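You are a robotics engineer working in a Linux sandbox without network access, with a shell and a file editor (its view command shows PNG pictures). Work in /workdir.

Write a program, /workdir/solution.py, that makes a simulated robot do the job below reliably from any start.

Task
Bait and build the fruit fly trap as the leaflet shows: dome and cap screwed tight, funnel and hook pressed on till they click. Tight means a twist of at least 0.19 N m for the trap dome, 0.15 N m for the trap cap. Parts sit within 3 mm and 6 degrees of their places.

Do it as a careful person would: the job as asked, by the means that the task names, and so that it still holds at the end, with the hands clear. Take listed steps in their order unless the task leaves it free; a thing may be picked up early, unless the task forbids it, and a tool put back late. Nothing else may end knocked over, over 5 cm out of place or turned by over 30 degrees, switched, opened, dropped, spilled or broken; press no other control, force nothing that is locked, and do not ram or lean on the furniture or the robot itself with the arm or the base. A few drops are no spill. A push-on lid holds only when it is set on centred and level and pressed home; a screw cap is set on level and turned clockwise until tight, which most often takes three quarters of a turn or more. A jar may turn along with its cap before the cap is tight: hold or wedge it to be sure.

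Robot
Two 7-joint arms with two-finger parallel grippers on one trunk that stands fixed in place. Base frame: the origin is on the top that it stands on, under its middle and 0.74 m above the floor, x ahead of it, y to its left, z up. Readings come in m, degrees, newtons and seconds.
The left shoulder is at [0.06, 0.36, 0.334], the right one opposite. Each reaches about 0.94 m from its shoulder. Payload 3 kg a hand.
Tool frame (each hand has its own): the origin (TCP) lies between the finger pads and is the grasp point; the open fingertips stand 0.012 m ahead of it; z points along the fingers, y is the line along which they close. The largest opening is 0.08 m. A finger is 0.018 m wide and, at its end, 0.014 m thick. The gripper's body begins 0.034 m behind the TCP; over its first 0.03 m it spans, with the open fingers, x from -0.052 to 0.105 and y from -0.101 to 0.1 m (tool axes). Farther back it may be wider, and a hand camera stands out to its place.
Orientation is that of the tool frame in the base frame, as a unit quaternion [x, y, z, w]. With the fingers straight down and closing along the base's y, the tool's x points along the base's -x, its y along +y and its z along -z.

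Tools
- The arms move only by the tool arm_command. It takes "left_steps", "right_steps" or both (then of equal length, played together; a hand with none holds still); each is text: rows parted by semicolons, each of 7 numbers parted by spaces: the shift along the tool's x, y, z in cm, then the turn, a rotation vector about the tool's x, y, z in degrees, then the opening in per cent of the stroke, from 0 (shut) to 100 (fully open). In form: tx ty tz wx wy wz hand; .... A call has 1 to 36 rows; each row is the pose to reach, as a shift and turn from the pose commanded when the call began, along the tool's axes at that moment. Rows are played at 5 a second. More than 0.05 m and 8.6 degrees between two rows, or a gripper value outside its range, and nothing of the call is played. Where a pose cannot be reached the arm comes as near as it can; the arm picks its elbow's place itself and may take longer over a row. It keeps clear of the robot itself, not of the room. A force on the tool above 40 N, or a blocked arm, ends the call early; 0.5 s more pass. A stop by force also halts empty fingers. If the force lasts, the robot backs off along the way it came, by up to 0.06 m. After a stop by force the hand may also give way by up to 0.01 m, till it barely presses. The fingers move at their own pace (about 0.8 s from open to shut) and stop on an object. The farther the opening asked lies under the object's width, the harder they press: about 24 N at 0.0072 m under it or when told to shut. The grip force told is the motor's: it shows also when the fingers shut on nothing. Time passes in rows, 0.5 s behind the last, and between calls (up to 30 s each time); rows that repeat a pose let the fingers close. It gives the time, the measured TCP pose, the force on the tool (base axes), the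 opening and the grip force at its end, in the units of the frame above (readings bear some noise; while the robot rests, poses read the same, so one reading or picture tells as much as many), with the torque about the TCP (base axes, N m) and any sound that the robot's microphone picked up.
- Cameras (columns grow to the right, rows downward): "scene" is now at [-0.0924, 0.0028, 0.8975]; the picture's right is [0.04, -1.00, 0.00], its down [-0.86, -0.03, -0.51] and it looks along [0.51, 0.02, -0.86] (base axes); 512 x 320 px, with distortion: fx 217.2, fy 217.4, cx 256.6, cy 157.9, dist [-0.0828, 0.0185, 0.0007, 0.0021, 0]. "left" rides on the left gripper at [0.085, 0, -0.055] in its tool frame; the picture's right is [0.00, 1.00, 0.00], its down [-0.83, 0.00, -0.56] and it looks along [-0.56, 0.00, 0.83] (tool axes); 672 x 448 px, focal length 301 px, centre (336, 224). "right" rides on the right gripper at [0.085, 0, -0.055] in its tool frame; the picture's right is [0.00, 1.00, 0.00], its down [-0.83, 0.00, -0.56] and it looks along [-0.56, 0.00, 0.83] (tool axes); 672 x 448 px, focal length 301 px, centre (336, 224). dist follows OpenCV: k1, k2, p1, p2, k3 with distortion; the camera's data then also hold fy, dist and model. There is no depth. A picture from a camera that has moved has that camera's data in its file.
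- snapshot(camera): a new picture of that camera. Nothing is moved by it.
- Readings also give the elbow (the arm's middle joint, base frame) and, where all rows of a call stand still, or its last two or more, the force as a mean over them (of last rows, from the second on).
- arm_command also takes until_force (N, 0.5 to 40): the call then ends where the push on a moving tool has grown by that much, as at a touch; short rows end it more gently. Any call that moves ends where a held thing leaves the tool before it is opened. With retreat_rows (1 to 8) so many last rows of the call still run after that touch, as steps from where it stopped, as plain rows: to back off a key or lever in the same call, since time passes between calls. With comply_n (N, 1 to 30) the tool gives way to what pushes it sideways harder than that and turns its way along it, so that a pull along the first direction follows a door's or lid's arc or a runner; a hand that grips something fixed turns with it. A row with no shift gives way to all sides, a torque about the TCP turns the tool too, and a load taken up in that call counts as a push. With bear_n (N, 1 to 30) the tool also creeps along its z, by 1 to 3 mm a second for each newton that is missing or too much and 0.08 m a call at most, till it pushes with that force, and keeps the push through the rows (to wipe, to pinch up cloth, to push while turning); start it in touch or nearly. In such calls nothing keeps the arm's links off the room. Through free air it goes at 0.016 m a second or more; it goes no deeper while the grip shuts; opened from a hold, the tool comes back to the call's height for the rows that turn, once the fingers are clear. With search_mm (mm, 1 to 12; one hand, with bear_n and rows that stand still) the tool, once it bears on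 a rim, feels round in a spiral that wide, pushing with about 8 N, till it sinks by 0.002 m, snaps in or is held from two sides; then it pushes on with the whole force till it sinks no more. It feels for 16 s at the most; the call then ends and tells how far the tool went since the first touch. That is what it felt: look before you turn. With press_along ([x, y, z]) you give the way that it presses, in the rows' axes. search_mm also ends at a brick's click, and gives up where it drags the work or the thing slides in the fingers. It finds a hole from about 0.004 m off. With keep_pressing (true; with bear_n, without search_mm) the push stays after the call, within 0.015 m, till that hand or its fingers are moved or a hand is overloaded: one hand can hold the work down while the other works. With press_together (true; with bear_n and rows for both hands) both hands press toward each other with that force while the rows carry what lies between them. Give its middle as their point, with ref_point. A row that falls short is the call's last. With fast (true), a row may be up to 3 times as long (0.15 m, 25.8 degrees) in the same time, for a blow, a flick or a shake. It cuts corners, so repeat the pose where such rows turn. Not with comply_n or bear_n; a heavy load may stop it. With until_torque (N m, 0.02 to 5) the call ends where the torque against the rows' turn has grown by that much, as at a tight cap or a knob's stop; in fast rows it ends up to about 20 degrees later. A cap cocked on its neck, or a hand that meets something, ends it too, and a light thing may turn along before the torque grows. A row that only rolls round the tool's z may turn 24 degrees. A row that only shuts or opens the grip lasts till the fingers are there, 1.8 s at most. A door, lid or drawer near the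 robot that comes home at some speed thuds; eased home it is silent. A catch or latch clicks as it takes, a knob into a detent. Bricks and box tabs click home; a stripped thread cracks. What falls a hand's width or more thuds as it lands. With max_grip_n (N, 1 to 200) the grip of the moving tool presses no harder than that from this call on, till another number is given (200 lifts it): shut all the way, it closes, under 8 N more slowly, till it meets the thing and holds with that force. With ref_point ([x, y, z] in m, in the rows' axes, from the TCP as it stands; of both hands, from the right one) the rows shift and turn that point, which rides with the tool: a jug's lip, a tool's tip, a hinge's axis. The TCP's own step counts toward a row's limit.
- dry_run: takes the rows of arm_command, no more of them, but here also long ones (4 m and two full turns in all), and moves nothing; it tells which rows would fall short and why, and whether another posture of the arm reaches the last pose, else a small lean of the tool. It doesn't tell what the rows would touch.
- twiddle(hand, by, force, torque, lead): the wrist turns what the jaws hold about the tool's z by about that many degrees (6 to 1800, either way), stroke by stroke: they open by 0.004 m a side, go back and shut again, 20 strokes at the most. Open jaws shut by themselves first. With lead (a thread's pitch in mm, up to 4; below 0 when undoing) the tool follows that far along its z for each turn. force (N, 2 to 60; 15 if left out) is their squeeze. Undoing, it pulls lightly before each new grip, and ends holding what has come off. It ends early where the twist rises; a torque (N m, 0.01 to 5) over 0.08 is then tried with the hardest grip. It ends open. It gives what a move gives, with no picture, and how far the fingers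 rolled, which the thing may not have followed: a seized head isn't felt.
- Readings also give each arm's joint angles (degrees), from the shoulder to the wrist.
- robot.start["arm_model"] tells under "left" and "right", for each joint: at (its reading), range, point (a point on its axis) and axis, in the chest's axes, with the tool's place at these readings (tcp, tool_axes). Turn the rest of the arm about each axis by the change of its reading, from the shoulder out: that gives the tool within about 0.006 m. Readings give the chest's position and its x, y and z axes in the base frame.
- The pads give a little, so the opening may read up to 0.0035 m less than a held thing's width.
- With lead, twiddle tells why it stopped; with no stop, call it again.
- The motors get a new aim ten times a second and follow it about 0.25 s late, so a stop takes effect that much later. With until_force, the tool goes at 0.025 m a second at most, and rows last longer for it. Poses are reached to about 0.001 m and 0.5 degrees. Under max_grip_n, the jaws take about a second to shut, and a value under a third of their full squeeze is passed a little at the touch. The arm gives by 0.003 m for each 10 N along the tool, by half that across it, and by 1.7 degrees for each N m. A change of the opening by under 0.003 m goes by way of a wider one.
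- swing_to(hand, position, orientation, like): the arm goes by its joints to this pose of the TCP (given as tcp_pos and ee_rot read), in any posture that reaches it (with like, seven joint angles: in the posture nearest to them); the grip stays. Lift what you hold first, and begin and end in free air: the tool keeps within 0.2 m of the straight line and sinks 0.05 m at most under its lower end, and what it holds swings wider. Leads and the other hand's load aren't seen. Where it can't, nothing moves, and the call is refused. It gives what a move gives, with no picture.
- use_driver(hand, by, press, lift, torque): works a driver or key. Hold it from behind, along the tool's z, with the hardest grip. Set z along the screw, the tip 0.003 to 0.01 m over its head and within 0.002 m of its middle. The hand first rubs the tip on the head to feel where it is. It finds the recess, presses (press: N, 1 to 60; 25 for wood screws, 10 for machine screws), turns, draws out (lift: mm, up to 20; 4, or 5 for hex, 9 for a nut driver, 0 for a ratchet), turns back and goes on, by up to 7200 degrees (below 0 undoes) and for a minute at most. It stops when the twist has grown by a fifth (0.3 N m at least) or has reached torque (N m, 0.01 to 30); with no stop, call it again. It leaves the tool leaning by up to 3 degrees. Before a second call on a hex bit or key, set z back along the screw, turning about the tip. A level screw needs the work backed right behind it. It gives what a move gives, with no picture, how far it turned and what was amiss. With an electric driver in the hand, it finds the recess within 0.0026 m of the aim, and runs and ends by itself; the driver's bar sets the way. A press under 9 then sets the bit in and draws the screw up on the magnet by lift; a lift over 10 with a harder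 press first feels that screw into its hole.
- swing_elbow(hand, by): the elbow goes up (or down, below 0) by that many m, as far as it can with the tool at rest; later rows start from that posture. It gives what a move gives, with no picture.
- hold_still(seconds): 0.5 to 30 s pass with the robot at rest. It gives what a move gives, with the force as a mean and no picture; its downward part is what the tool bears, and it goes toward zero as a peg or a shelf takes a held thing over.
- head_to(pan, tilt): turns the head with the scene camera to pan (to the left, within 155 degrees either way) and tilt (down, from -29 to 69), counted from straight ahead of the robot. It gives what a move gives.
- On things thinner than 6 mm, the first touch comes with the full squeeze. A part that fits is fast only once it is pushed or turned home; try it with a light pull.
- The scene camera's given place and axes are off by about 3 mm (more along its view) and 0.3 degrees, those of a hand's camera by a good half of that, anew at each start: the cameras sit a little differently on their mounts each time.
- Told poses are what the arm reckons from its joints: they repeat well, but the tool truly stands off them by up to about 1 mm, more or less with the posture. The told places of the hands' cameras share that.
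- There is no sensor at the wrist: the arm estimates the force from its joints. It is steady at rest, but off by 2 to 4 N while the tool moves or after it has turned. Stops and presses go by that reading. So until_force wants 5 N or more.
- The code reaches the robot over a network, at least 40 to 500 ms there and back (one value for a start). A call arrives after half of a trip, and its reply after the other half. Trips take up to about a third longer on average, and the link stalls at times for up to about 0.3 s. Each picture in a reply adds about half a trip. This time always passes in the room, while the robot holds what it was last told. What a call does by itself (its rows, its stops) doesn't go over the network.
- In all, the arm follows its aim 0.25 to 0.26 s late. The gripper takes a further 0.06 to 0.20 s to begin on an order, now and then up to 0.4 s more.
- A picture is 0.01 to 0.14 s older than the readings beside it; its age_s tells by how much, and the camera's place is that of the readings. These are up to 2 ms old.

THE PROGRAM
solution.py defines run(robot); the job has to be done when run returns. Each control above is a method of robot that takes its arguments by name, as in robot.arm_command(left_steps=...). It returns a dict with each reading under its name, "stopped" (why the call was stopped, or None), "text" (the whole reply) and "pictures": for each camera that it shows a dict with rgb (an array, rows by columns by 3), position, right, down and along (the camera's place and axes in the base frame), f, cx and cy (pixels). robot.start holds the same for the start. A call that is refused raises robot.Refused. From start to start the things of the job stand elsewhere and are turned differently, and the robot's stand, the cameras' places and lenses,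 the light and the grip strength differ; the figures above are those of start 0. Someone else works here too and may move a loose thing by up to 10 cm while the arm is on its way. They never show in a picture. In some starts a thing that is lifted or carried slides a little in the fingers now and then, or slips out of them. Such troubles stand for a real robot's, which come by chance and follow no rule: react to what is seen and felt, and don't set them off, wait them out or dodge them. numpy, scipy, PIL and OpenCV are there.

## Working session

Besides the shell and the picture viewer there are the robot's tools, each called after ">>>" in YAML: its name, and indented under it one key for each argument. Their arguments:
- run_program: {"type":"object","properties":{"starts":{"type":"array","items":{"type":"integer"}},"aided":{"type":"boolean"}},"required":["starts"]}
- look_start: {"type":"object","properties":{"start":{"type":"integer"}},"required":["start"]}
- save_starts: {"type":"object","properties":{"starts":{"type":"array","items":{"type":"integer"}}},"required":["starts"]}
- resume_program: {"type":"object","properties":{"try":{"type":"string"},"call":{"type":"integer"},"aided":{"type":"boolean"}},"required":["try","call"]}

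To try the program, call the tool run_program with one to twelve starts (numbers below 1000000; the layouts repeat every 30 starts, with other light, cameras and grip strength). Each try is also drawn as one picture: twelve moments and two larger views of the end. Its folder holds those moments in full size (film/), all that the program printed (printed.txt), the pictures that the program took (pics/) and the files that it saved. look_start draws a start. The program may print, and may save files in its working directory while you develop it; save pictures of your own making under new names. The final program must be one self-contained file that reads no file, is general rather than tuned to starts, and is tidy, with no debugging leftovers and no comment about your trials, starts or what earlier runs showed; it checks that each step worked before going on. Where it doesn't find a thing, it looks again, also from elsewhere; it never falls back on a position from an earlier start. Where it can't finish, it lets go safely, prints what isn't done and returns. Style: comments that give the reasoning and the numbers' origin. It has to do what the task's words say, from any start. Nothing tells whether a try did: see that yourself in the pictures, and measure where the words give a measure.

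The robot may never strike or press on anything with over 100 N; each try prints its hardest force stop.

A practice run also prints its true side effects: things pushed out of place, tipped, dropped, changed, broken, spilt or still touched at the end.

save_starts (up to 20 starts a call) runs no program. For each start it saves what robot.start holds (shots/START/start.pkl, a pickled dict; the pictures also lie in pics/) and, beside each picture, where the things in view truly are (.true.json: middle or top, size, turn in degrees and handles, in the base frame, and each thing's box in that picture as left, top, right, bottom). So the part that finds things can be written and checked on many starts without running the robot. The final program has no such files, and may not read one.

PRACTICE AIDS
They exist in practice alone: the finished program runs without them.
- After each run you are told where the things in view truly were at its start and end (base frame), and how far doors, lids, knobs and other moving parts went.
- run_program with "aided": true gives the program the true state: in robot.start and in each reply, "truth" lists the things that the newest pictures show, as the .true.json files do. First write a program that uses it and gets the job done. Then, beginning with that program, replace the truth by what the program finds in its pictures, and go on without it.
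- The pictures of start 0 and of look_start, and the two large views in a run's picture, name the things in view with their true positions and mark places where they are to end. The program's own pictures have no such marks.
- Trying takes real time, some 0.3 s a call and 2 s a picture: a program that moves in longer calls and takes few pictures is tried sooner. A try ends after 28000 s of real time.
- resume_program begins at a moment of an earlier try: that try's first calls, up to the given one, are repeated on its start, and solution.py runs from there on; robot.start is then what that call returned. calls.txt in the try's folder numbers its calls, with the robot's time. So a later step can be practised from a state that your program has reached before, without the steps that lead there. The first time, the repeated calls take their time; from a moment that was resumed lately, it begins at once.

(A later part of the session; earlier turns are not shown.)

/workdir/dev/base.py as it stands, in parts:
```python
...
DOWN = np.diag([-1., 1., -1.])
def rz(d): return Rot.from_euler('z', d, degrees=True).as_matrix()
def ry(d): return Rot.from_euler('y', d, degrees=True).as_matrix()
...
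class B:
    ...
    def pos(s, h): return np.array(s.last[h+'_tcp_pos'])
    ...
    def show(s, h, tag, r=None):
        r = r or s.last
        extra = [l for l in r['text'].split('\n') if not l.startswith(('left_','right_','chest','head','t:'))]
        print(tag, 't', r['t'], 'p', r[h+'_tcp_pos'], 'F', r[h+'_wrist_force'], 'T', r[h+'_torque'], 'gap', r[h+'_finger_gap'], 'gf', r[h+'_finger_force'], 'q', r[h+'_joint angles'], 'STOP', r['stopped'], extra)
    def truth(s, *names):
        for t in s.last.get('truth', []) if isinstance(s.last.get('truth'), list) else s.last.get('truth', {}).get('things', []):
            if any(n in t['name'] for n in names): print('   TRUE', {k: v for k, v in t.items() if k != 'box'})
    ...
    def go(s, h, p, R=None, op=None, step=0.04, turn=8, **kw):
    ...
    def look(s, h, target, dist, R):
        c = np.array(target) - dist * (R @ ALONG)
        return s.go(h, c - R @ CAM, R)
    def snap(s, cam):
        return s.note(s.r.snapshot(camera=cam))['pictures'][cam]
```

>>> run_program:
  starts: [0]
  aided: true

```text
start 0: the program ran to its end; ended at 16 s after 18 calls; force stops 0; side effects: none; picture: runs/002_start0/film.png
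truly, at the start (base frame, m): lure basket middle [0.305, -0.11, 0.033], turned -90.0 degrees; lure stick middle [0.405, -0.11, 0.031], turned -90.0 degrees; entry funnel middle [0.305, 0.2, 0.026], turned -90.0 degrees; trap dome middle [0.385, 0.33, 0.052], turned -90.0 degrees; trap cap middle [0.325, -0.21, 0.027], turned -90.0 degrees; hanging hook middle [0.425, -0.23, 0.051], turned -90.0 degrees; fly trap leaflet middle [0.645, 0.033, 0.133], turned -90.0 degrees; orange t-shirt middle [0.643, 0.674, 0.05], its own corners (two of the hem, then the upper outer ends) [[0.74, 0.632, 0.006], [0.709, 0.65, 0.005], [0.74, 0.714, 0.034], [0.739, 0.7, 0.008]], the middle of its top edge [0.587, 0.695, 0.085], 12% lying open; laundry tub middle [0.639, 0.68, 0.04], turned -90.0 degrees; trap bowl middle [0.345, 0.04, 0.033], turned -90.0 degrees; folded orange t-shirt middle [0.343, 0.658, 0.029], turned -89.0 degrees
truly, at the end (base frame, m): yeast tablet middle [0.405, 0.2, 0.017], turned -90.0 degrees; lure basket middle [0.305, -0.11, 0.033], turned -90.0 degrees; lure stick middle [0.405, -0.11, 0.031], turned -90.0 degrees; entry funnel middle [0.305, 0.2, 0.026], turned -90.0 degrees; trap dome middle [0.385, 0.33, 0.052], turned -90.0 degrees; trap cap middle [0.325, -0.21, 0.027], turned -90.0 degrees; hanging hook middle [0.425, -0.23, 0.051], turned -90.0 degrees; trap bowl middle [0.345, 0.04, 0.033], turned -90.0 degrees; fly trap board middle [0.345, 0.04, 0.01], turned -90.0 degrees; fly trap leaflet middle [0.645, 0.033, 0.133], turned -90.0 degrees; folded orange t-shirt middle [0.343, 0.658, 0.029], turned -89.0 degrees; folded orange t-shirt middle [0.337, 0.663, 0.01], turned -91.0 degrees; orange t-shirt middle [0.643, 0.674, 0.05], its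 own corners (two of the hem, then the upper outer ends) [[0.74, 0.632, 0.006], [0.709, 0.65, 0.005], [0.74, 0.714, 0.034], [0.739, 0.7, 0.008]], the middle of its top edge [0.587, 0.695, 0.085], 12% lying open
0.6512, -0.2138, 0.2801]
right_ee_rot: [0.0, 1.0, 0.0, 0.0]
right_wrist_force: [-0.5, -0.2, -0.1]
right_torque: [0.02, 0.04, -0.03]
right_finger_gap: 0.0802
right_finger_force: 0.0
right_joint angles: [9.9, 13.2, 4.3, 109.2, -1.2, 57.6, 14.7]
right_elbow: [0.2091, -0.328, 0.623]
left joints allow a turn about the tool's z of: [250.0, -180.0]
chest position: [0.0002, -0.0, 0.3342]
chest axes: [[1.0, 0.0, 0.0], [0.0, 1.0, 0.0], [0.0, 0.0, 1.0]]
head pan, tilt: [2.3, 59.1]
dict_keys(['stopped', 'text', 't', 'left_tcp_pos', 'left_ee_rot', 'left_wrist_force', 'left_torque', 'left_finger_gap', 'left_finger_force', 'left_joint angles', 'left_elbow', 'right_tcp_pos', 'right_ee_rot', 'right_wrist_force', 'right_torque', 'right_finger_gap', 'right_finger_force', 'right_joint angles', 'right_elbow', "left joints allow a turn about the tool's z of", 'chest position', 'chest axes', 'head pan, tilt', 'truth', 'pictures']) dict_keys([])
look t 6.3 p [0.4212, 0.0326, 0.2494] F [-0.4, -0.9, 0.6] T [0.2, -0.08, 0.04] gap 0.0802 gf 0.0 q [3.2, -2.0, 47.2, 138.8, -55.3, 31.3, 96.8] STOP None ["right joints allow a turn about the tool's z of: [20.0, -300.0]"]
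look t 8.0 p [0.5585, -0.0692, 0.249] F [-0.6, 0.3, -0.7] T [0.09, -0.21, -0.13] gap 0.0802 gf 0.2 q [-6.7, 5.1, 35.7, 133.9, -62.0, 20.4, 82.9] STOP None ["right joints allow a turn about the tool's z of: [30.0, -290.0]"]
look t 9.3 p [0.557, 0.0333, 0.2487] F [-0.8, -1.0, -0.9] T [0.15, -0.11, 0.02] gap 0.0802 gf 0.0 q [0.6, 16.9, 41.6, 120.5, -66.3, 35.5, 91.0] STOP None ["right joints allow a turn about the tool's z of: [30.0, -300.0]"]
look t 10.6 p [0.5578, 0.1399, 0.2485] F [-1.3, -1.0, 0.0] T [0.1, -0.17, 0.05] gap 0.0802 gf 0.2 q [14.0, 30.4, 40.4, 102.7, -67.4, 48.3, 92.3] STOP None ["right joints allow a turn about the tool's z of: [30.0, -300.0]"]
look t 11.9 p [0.5422, 0.1405, 0.1606] F [-0.4, 0.3, 0.7] T [0.03, -0.08, -0.12] gap 0.0802 gf 0.0 q [10.1, 42.6, 44.5, 98.4, -54.1, 49.6, 80.2] STOP None ["right joints allow a turn about the tool's z of: [40.0, -290.0]"]
look t 13.2 p [0.5424, 0.0331, 0.1608] F [-1.5, 1.7, -1.8] T [-0.14, -0.11, -0.11] gap 0.0802 gf 0.0 q [-4.8, 31.5, 47.2, 116.6, -53.4, 40.0, 77.1] STOP None ["right joints allow a turn about the tool's z of: [50.0, -290.0]"]
look t 14.5 p [0.543, -0.0704, 0.1608] F [-0.4, 0.0, -0.3] T [0.15, -0.01, -0.05] gap 0.0802 gf 0.2 q [-19.4, 22.2, 49.9, 129.8, -50.2, 31.4, 69.2] STOP None ["right joints allow a turn about the tool's z of: [60.0, -290.0]"]
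```

```bash
cd /workdir && ls runs/002_start0 runs/002_start0/pics; cat runs/002_start0/calls.txt | cut -c1-200; python3 -c "
from PIL import Image
import glob
fs=sorted(glob.glob('runs/002_start0/pics/*right.png'))[1:]
print(fs)
Image.open(fs[0]).rotate(180).resize((1344,896),Image.LANCZOS).save('/tmp/a.png')
W=Image.new('RGB',(672*3,448*2))
for i,k in enumerate([3,2,1,4,5,6]):
    W.paste(Image.open(fs[k]).rotate(180),(672*(i%3),448*(i//3)))
W.save('/tmp/b.png')
"
```

```text
runs/002_start0:
calls.txt
film
film.png
pics
printed.txt
solution.py

runs/002_start0/pics:
000_left.json
000_left.png
000_right.json
000_right.png
000_scene.json
000_scene.png
006_right.json
006_right.png
008_right.json
008_right.png
010_right.json
010_right.png
012_right.json
012_right.png
015_right.json
015_right.png
017_right.json
017_right.png
019_right.json
019_right.png
1 1.6 s arm_command
2 2.6 s arm_command
3 4.7 s arm_command
4 6.3 s arm_command
5 6.4 s snapshot
6 8.0 s arm_command
7 8.1 s snapshot
8 9.3 s arm_command
9 9.4 s snapshot
10 10.6 s arm_command
11 10.7 s snapshot
12 11.9 s arm_command
13 12.0 s snapshot
14 13.2 s arm_command
15 13.3 s snapshot
16 14.5 s arm_command
17 14.6 s snapshot
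18 16.4 s arm_command
['runs/002_start0/pics/006_right.png', 'runs/002_start0/pics/008_right.png', 'runs/002_start0/pics/010_right.png', 'runs/002_start0/pics/012_right.png', 'runs/002_start0/pics/015_right.png', 'runs/002_start0/pics/017_right.png', 'runs/002_start0/pics/019_right.png']
```

View /tmp/a.png

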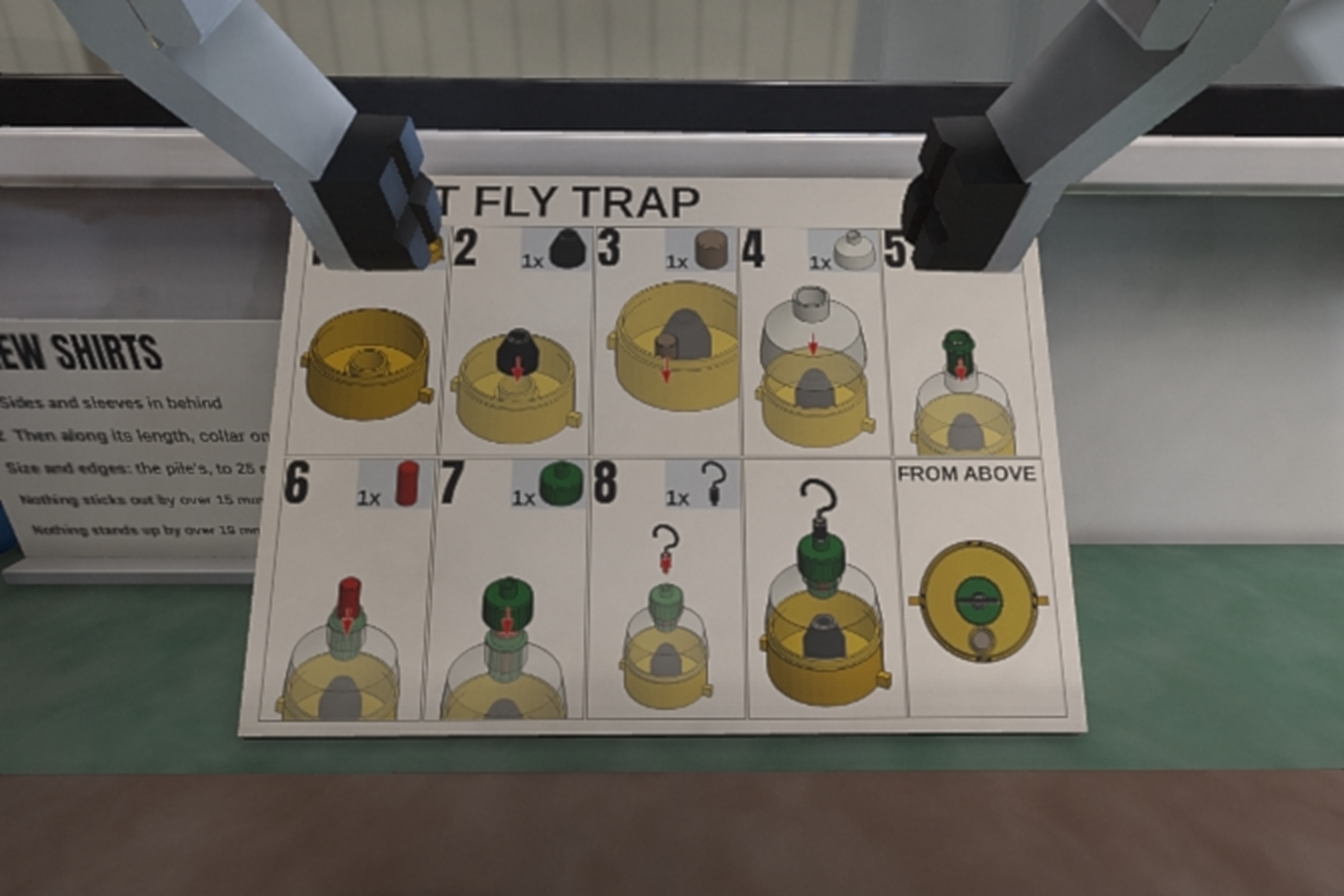

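View /tmp/b.png

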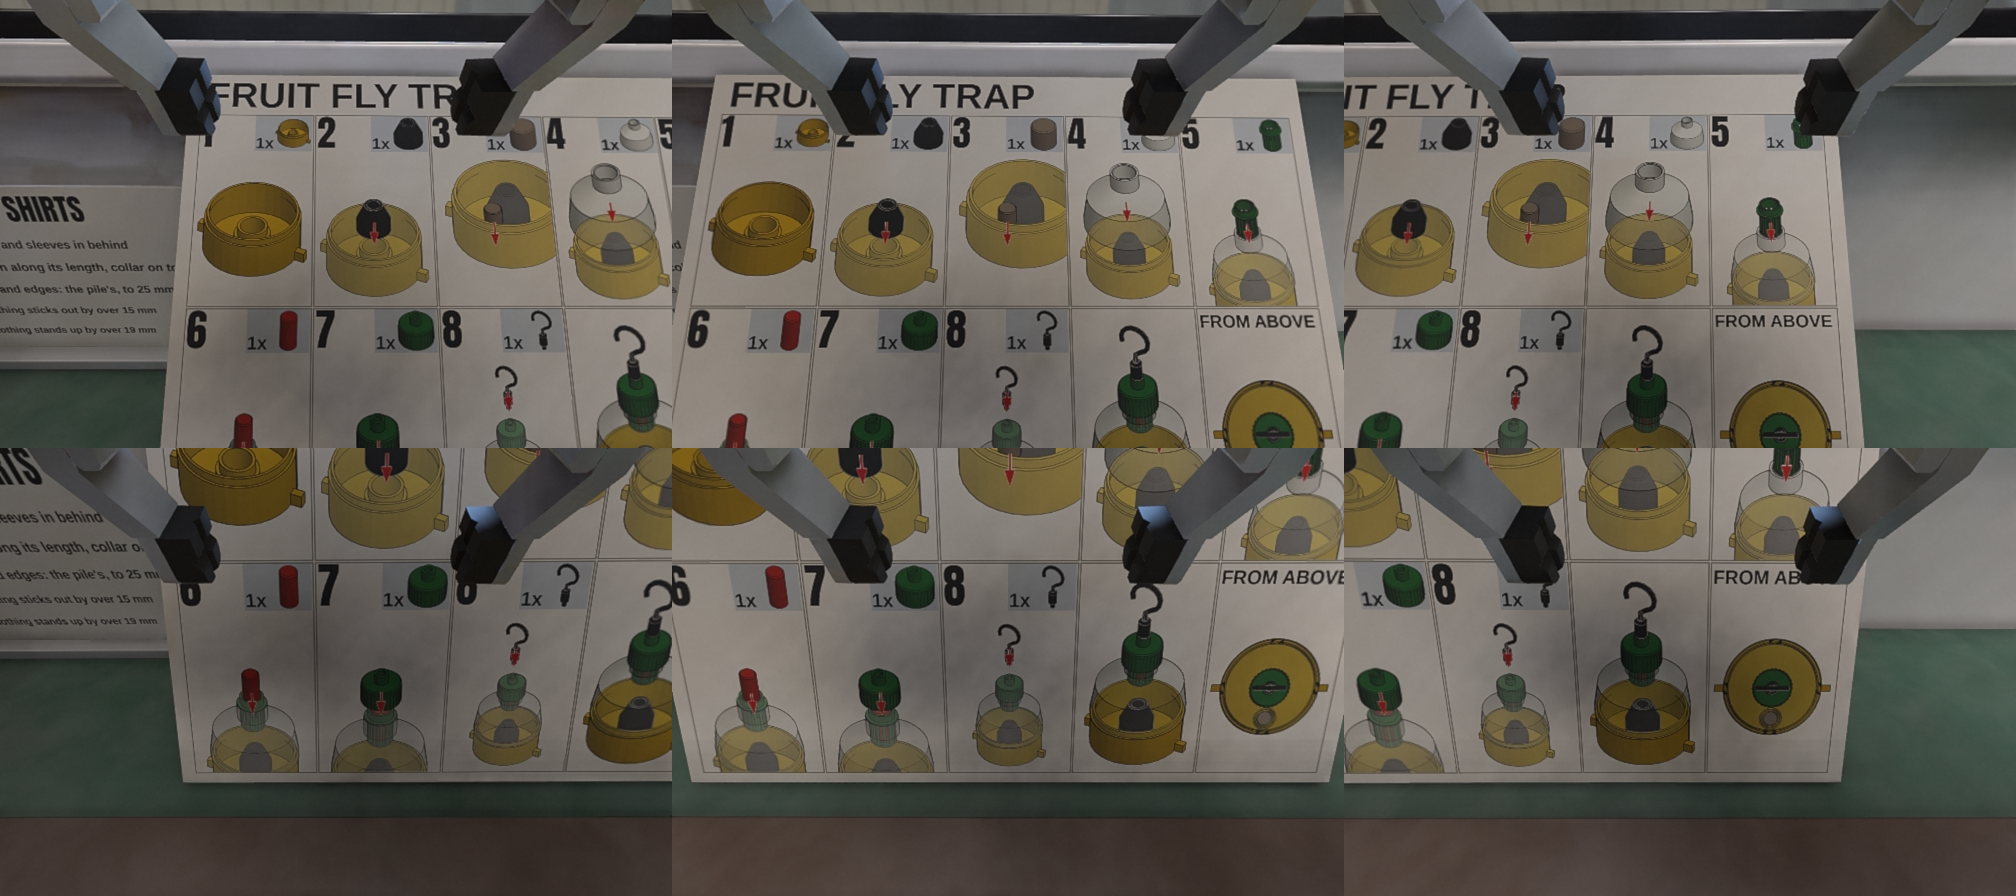

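```bash
cd /workdir && cat > dev/e2.py <<'EOF'
def run(robot):
    b = B(robot)
    b.go('left', [0.40, 0.42, 0.33])
    p = b.pos('right'); b.go('right', [p[0], p[1], 0.36])
    b.go('right', [0.40, -0.1, 0.33])
    def views(h, name, c, d=0.13):
        for k, (tilt, yaw, dd) in enumerate([(30, 0, d+0.02), (0, 0, d+0.01), (-22, 0, d)]):
            R = rz(yaw) @ ry(tilt) @ DOWN
            b.look(h, c, dd, R); b.show(h, name)
            pic = b.snap(h); pickle.dump(pic, open(f'{name}_{k}.pkl', 'wb'))
        p = b.pos(h); b.go(h, [p[0], p[1], 0.17], DOWN)
    views('right', 'bowl', [0.345, 0.04, 0.05], 0.14)
    views('right', 'basket', [0.305, -0.11, 0.05])
    views('right', 'stick', [0.405, -0.11, 0.06])
    views('right', 'cap', [0.325, -0.21, 0.05], 0.14)
    views('right', 'hook', [0.425, -0.23, 0.075], 0.14)
    b.look('right', [0.572, -0.125, 0.055], 0.14, ry(-15) @ DOWN); pickle.dump(b.snap('right'), open('leaf_0.pkl', 'wb'))
    b.go('right', [0.40, -0.3, 0.3], DOWN)
    views('left', 'dome', [0.385, 0.33, 0.075], 0.15)
    views('left', 'funnel', [0.305, 0.2, 0.05])
    views('left', 'tablet', [0.405, 0.2, 0.045])
    b.truth('')
EOF
cat dev/base.py dev/e2.py > solution.py
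```

```text
(no output)
```

>>> run_program:
  starts: [9]
  aided: true

```text
start 9: the program ran to its end; ended at 75 s after 62 calls; force stops 0; side effects: none; picture: runs/003_start9/film.png
truly, at the start (base frame, m): yeast tablet middle [0.405, 0.2, 0.017], turned -90.0 degrees; lure basket middle [0.305, -0.11, 0.033], turned -90.0 degrees; lure stick middle [0.405, -0.11, 0.031], turned -90.0 degrees; entry funnel middle [0.305, 0.2, 0.026], turned -90.0 degrees; trap dome middle [0.385, 0.33, 0.052], turned -90.0 degrees; trap cap middle [0.325, -0.21, 0.027], turned -90.0 degrees; hanging hook middle [0.425, -0.23, 0.051], turned -90.0 degrees; fly trap leaflet middle [0.648, 0.042, 0.133], turned -90.0 degrees; trap bowl middle [0.345, 0.04, 0.033], turned -90.0 degrees; fly trap board middle [0.345, 0.04, 0.01], turned -90.0 degrees; orange t-shirt middle [0.643, 0.674, 0.05], its own corners (two of the hem, then the upper outer ends) [[0.74, 0.632, 0.006], [0.709, 0.65, 0.005], [0.74, 0.714, 0.034], [0.739, 0.7, 0.008]], the middle of its top edge [0.587, 0.695, 0.085], 12% lying open; folded orange t-shirt middle [0.343, 0.658, 0.029], turned -89.0 degrees; laundry tub middle [0.639, 0.68, 0.04], turned -90.0 degrees
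truly, at the end (base frame, m): yeast tablet middle [0.405, 0.2, 0.017], turned -90.0 degrees; lure basket middle [0.305, -0.11, 0.033], turned -90.0 degrees; lure stick middle [0.405, -0.11, 0.031], turned -90.0 degrees; trap dome middle [0.385, 0.33, 0.052], turned -90.0 degrees; trap cap middle [0.325, -0.21, 0.027], turned -90.0 degrees; hanging hook middle [0.425, -0.23, 0.051], turned -90.0 degrees; fly trap leaflet middle [0.648, 0.042, 0.133], turned -90.0 degrees; trap bowl middle [0.345, 0.04, 0.033], turned -90.0 degrees; fly trap board middle [0.345, 0.04, 0.01], turned -90.0 degrees
.11, -0.17, -0.19] gap 0.0801 gf 0.1 q [-20.4, -47.0, 101.9, 173.2, 105.7, 24.7, -19.6] STOP None ["left joints allow a turn about the tool's z of: [190.0, -220.0]"]
tablet t 67.5 p [0.3077, 0.1987, 0.1601] F [-0.8, 0.7, -0.1] T [-0.18, -0.02, -0.07] gap 0.0801 gf 0.0 q [-34.3, 8.9, 72.8, 144.3, 163.6, -33.0, -128.1] STOP None ['left hand out of reach, approached as far as the arm can: row 1 (row 1: joint 5, 6 at its end (1 is at the shoulder); short by 0.02 m and 5.0 degrees)', "left joints allow a turn about the tool's z of: [80.0, -240.0]"]
tablet t 69.4 p [0.4112, 0.2004, 0.1058] F [-0.6, -0.8, 0.6] T [0.08, -0.06, -0.01] gap 0.0801 gf 0.1 q [6.6, 23.9, 22.4, 125.8, 163.2, -32.7, -138.5] STOP None ["left joints allow a turn about the tool's z of: [70.0, -250.0]"]
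tablet t 71.5 p [0.3956, 0.2007, 0.098] F [-1.3, -0.4, -0.6] T [-0.02, -0.08, -0.17] gap 0.0801 gf 0.1 q [87.8, 17.0, -42.6, 149.3, 127.2, -5.2, -79.8] STOP None ["left joints allow a turn about the tool's z of: [170.0, -240.0]"]
   TRUE {'name': 'yeast tablet', 'centre': [0.405, 0.2, 0.017], 'size': [0.018, 0.018, 0.018], 'yaw': -90.0, 'tilt': 0, 'foot_top_z': [0.008, 0.026]}
   TRUE {'name': 'lure basket', 'centre': [0.305, -0.11, 0.033], 'size': [0.037, 0.037, 0.05], 'yaw': -90.0, 'tilt': 0, 'foot_top_z': [0.008, 0.058]}
   TRUE {'name': 'lure stick', 'centre': [0.405, -0.11, 0.031], 'size': [0.021, 0.021, 0.045], 'yaw': -90.0, 'tilt': 0, 'foot_top_z': [0.008, 0.053]}
   TRUE {'name': 'entry funnel', 'centre': [0.305, 0.2, 0.026], 'size': [0.041, 0.041, 0.036], 'yaw': -90.0, 'tilt': 0, 'foot_top_z': [0.008, 0.044]}
   TRUE {'name': 'trap dome', 'centre': [0.385, 0.33, 0.052], 'size': [0.112, 0.112, 0.088], 'yaw': -90.0, 'tilt': 0, 'foot_top_z': [0.008, 0.096]}
   TRUE {'name': 'trap cap', 'centre': [0.325, -0.21, 0.027], 'size': [0.045, 0.045, 0.038], 'yaw': -90.0, 'tilt': 0, 'foot_top_z': [0.008, 0.046]}
   TRUE {'name': 'hanging hook', 'centre': [0.425, -0.23, 0.051], 'size': [0.041, 0.014, 0.083], 'yaw': -90.0, 'tilt': 0, 'foot_top_z': [0.01, 0.093]}
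   TRUE {'name': 'fly trap leaflet', 'centre': [0.648, 0.042, 0.133], 'size': [0.42, 0.193, 0.265], 'yaw': -90.0, 'tilt': 0, 'foot_top_z': [0.0, 0.265]}
   TRUE {'name': 'trap bowl', 'centre': [0.345, 0.04, 0.033], 'size': [0.132, 0.11, 0.05], 'yaw': -90.0, 'tilt': 0, 'foot_top_z': [0.008, 0.058]}
   TRUE {'name': 'fly trap board', 'centre': [0.345, 0.04, 0.01], 'size': [0.9, 0.36, 0.02], 'yaw': -90.0, 'tilt': 0, 'foot_top_z': [0.0, 0.021]}
```

```bash
cd /workdir && cut -c1-330 runs/003_start9/printed.txt | sed 's/F \[.*gf//' | head -24; cat > dev/mont.py <<'EOF'
import sys, pickle, numpy as np, cv2
def load(f):
    if f.endswith('.pkl'): return pickle.load(open(f,'rb'))['rgb'][:,:,::-1]
    return cv2.imread(f)
def mont(fs, out, cols=3, crop=None, sc=1, rot=True):
    ims=[]
    for f in fs:
        im=load(f)
        if crop: im=im[crop[1]:crop[3],crop[0]:crop[2]]
        if rot: im=im[::-1,::-1]
        im=cv2.resize(np.ascontiguousarray(im),None,fx=sc,fy=sc,interpolation=cv2.INTER_CUBIC)
        cv2.putText(im,f.split('/')[-1],(3,14),0,0.5,(0,255,255),1); ims.append(im)
    while len(ims)%cols: ims.append(ims[0]*0)
    cv2.imwrite(out,np.vstack([np.hstack(ims[i:i+cols]) for i in range(0,len(ims),cols)]))
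EOF
python3 -c "
import sys; sys.path.insert(0,'dev')
from mont import *
d='runs/003_start9/'
mont([d+f'{n}_{k}.pkl' for n in ['bowl','dome'] for k in range(3)],'/tmp/a.png',3,(136,10,536,400),1.6)
mont([d+f'{n}_{k}.pkl' for k in range(3) for n in ['funnel','tablet','basket','stick','cap','hook'] ],'/tmp/b.png',6,(256,90,416,320),2)
"
```

```text
bowl t 7.0 p [0.3788, 0.0397, 0.1187]  0.0 q [29.7, 25.0, 15.9, 118.4, 16.6, 60.7, 34.0] STOP None ["right joints allow a turn about the tool's z of: [90.0, -290.0]"]
bowl t 8.9 p [0.3462, 0.0402, 0.1198]  0.0 q [43.2, 12.6, 10.7, 139.2, -5.2, 28.4, 58.4] STOP None ["right joints allow a turn about the tool's z of: [70.0, -300.0]"]
bowl t 10.6 p [0.3281, 0.0401, 0.1084]  0.0 q [62.5, 12.4, -6.9, 143.2, -55.4, 20.2, 108.1] STOP None ["right joints allow a turn about the tool's z of: [10.0, -320.0]"]
basket t 14.0 p [0.3391, -0.1105, 0.1086]  0.1 q [35.7, 9.1, -0.4, 143.6, 21.4, 54.3, 18.7] STOP None ["right joints allow a turn about the tool's z of: [100.0, -230.0]"]
basket t 15.9 p [0.3115, -0.1094, 0.1111]  0.1 q [40.3, -3.3, 4.8, 164.4, 0.0, 18.8, 44.9] STOP None ["right joints allow a turn about the tool's z of: [70.0, -250.0]"]
basket t 20.2 p [0.2965, -0.1102, 0.1034]  0.2 q [-27.8, -35.9, 107.5, 163.9, 84.2, 12.2, 0.5] STOP None ["right joints allow a turn about the tool's z of: [110.0, -290.0]"]
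stick t 23.6 p [0.4407, -0.1084, 0.1197]  0.1 q [-93.3, -37.4, 118.8, 123.0, 44.3, 77.6, -3.3] STOP None ["right joints allow a turn about the tool's z of: [130.0, -220.0]"]
stick t 25.4 p [0.4115, -0.111, 0.1206]  0.0 q [-60.9, -29.8, 103.1, 146.9, 51.9, 38.0, -0.8] STOP None ["right joints allow a turn about the tool's z of: [130.0, -240.0]"]
stick t 27.1 p [0.3958, -0.1098, 0.1133]  0.0 q [-57.5, -28.2, 115.8, 154.5, 72.2, 5.7, -8.2] STOP None ["right joints allow a turn about the tool's z of: [130.0, -310.0]"]
cap t 30.4 p [0.3587, -0.2097, 0.1202]  0.1 q [-78.2, -20.2, 102.4, 147.1, 33.5, 64.1, -4.8] STOP None ["right joints allow a turn about the tool's z of: [140.0, -210.0]"]
cap t 32.3 p [0.3264, -0.2104, 0.1187]  0.1 q [-28.5, -28.3, 74.3, 168.9, 56.5, 32.3, -7.6] STOP None ["right joints allow a turn about the tool's z of: [140.0, -230.0]"]
cap t 34.2 p [0.3082, -0.2092, 0.1095]  0.1 q [-34.2, -21.4, 100.4, 167.9, 113.2, 1.0, -44.9] STOP None ["right joints allow a turn about the tool's z of: [230.0, -180.0]"]
hook t 37.8 p [0.3121, -0.2103, 0.1621]  0.1 q [-41.7, 8.2, 78.6, 145.2, 162.8, -32.7, -128.8] STOP None ['right hand out of reach, approached as far as the arm can: row 1 (row 1: joint 5, 6 at its end (1 is at the shoulder); short by 0.027 m and 6.0 degrees)', "right joints
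hook t 39.2 p [0.3416, -0.2145, 0.1581]  0.1 q [-25.9, 10.2, 58.8, 140.8, 162.9, -33.1, -133.3] STOP None ['right hand out of reach, approached as far as the arm can: row 1 (row 1: joint 5, 6 at its end (1 is at the shoulder); short by 0.01 m and 1.0 degrees)', "right joints a
hook t 41.3 p [0.408, -0.2296, 0.134]  0.1 q [5.2, 4.4, 36.7, 157.3, 96.7, -17.1, -58.2] STOP None ["right joints allow a turn about the tool's z of: [170.0, -160.0]"]
dome t 49.9 p [0.4185, 0.3312, 0.1544]  0.1 q [0.3, 2.9, 3.4, 142.1, 1.9, 64.7, 2.2] STOP None ["left joints allow a turn about the tool's z of: [210.0, -110.0]"]
dome t 52.6 p [0.3812, 0.3287, 0.1528]  0.0 q [1.7, -17.9, 4.7, 169.8, 2.8, 28.1, 3.8] STOP None ["left joints allow a turn about the tool's z of: [260.0, -160.0]"]
dome t 55.8 p [0.3657, 0.3305, 0.1419]  0.0 q [-43.8, -43.6, 77.8, 173.7, 89.2, 32.6, -49.0] STOP None ['left hand out of reach, approached as far as the arm can: row 3 (row 3: joint 4 at its end (1 is at the shoulder); short by 0.007 m and 5.0 degrees)', "left joints allo
funnel t 59.9 p [0.3398, 0.1991, 0.1092]  0.0 q [-69.8, -36.6, 98.5, 147.7, 48.8, 72.5, -14.3] STOP None ["left joints allow a turn about the tool's z of: [210.0, -140.0]"]
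funnel t 61.8 p [0.3114, 0.2005, 0.1112]  0.1 q [-31.9, -43.4, 84.9, 167.9, 72.9, 45.6, -14.8] STOP None ["left joints allow a turn about the tool's z of: [230.0, -130.0]"]
funnel t 63.4 p [0.2966, 0.2006, 0.1036]  0.1 q [-20.4, -47.0, 101.9, 173.2, 105.7, 24.7, -19.6] STOP None ["left joints allow a turn about the tool's z of: [190.0, -220.0]"]
tablet t 67.5 p [0.3077, 0.1987, 0.1601]  0.0 q [-34.3, 8.9, 72.8, 144.3, 163.6, -33.0, -128.1] STOP None ['left hand out of reach, approached as far as the arm can: row 1 (row 1: joint 5, 6 at its end (1 is at the shoulder); short by 0.02 m and 5.0 degrees)', "left joints
tablet t 69.4 p [0.4112, 0.2004, 0.1058]  0.1 q [6.6, 23.9, 22.4, 125.8, 163.2, -32.7, -138.5] STOP None ["left joints allow a turn about the tool's z of: [70.0, -250.0]"]
tablet t 71.5 p [0.3956, 0.2007, 0.098]  0.1 q [87.8, 17.0, -42.6, 149.3, 127.2, -5.2, -79.8] STOP None ["left joints allow a turn about the tool's z of: [170.0, -240.0]"]
```

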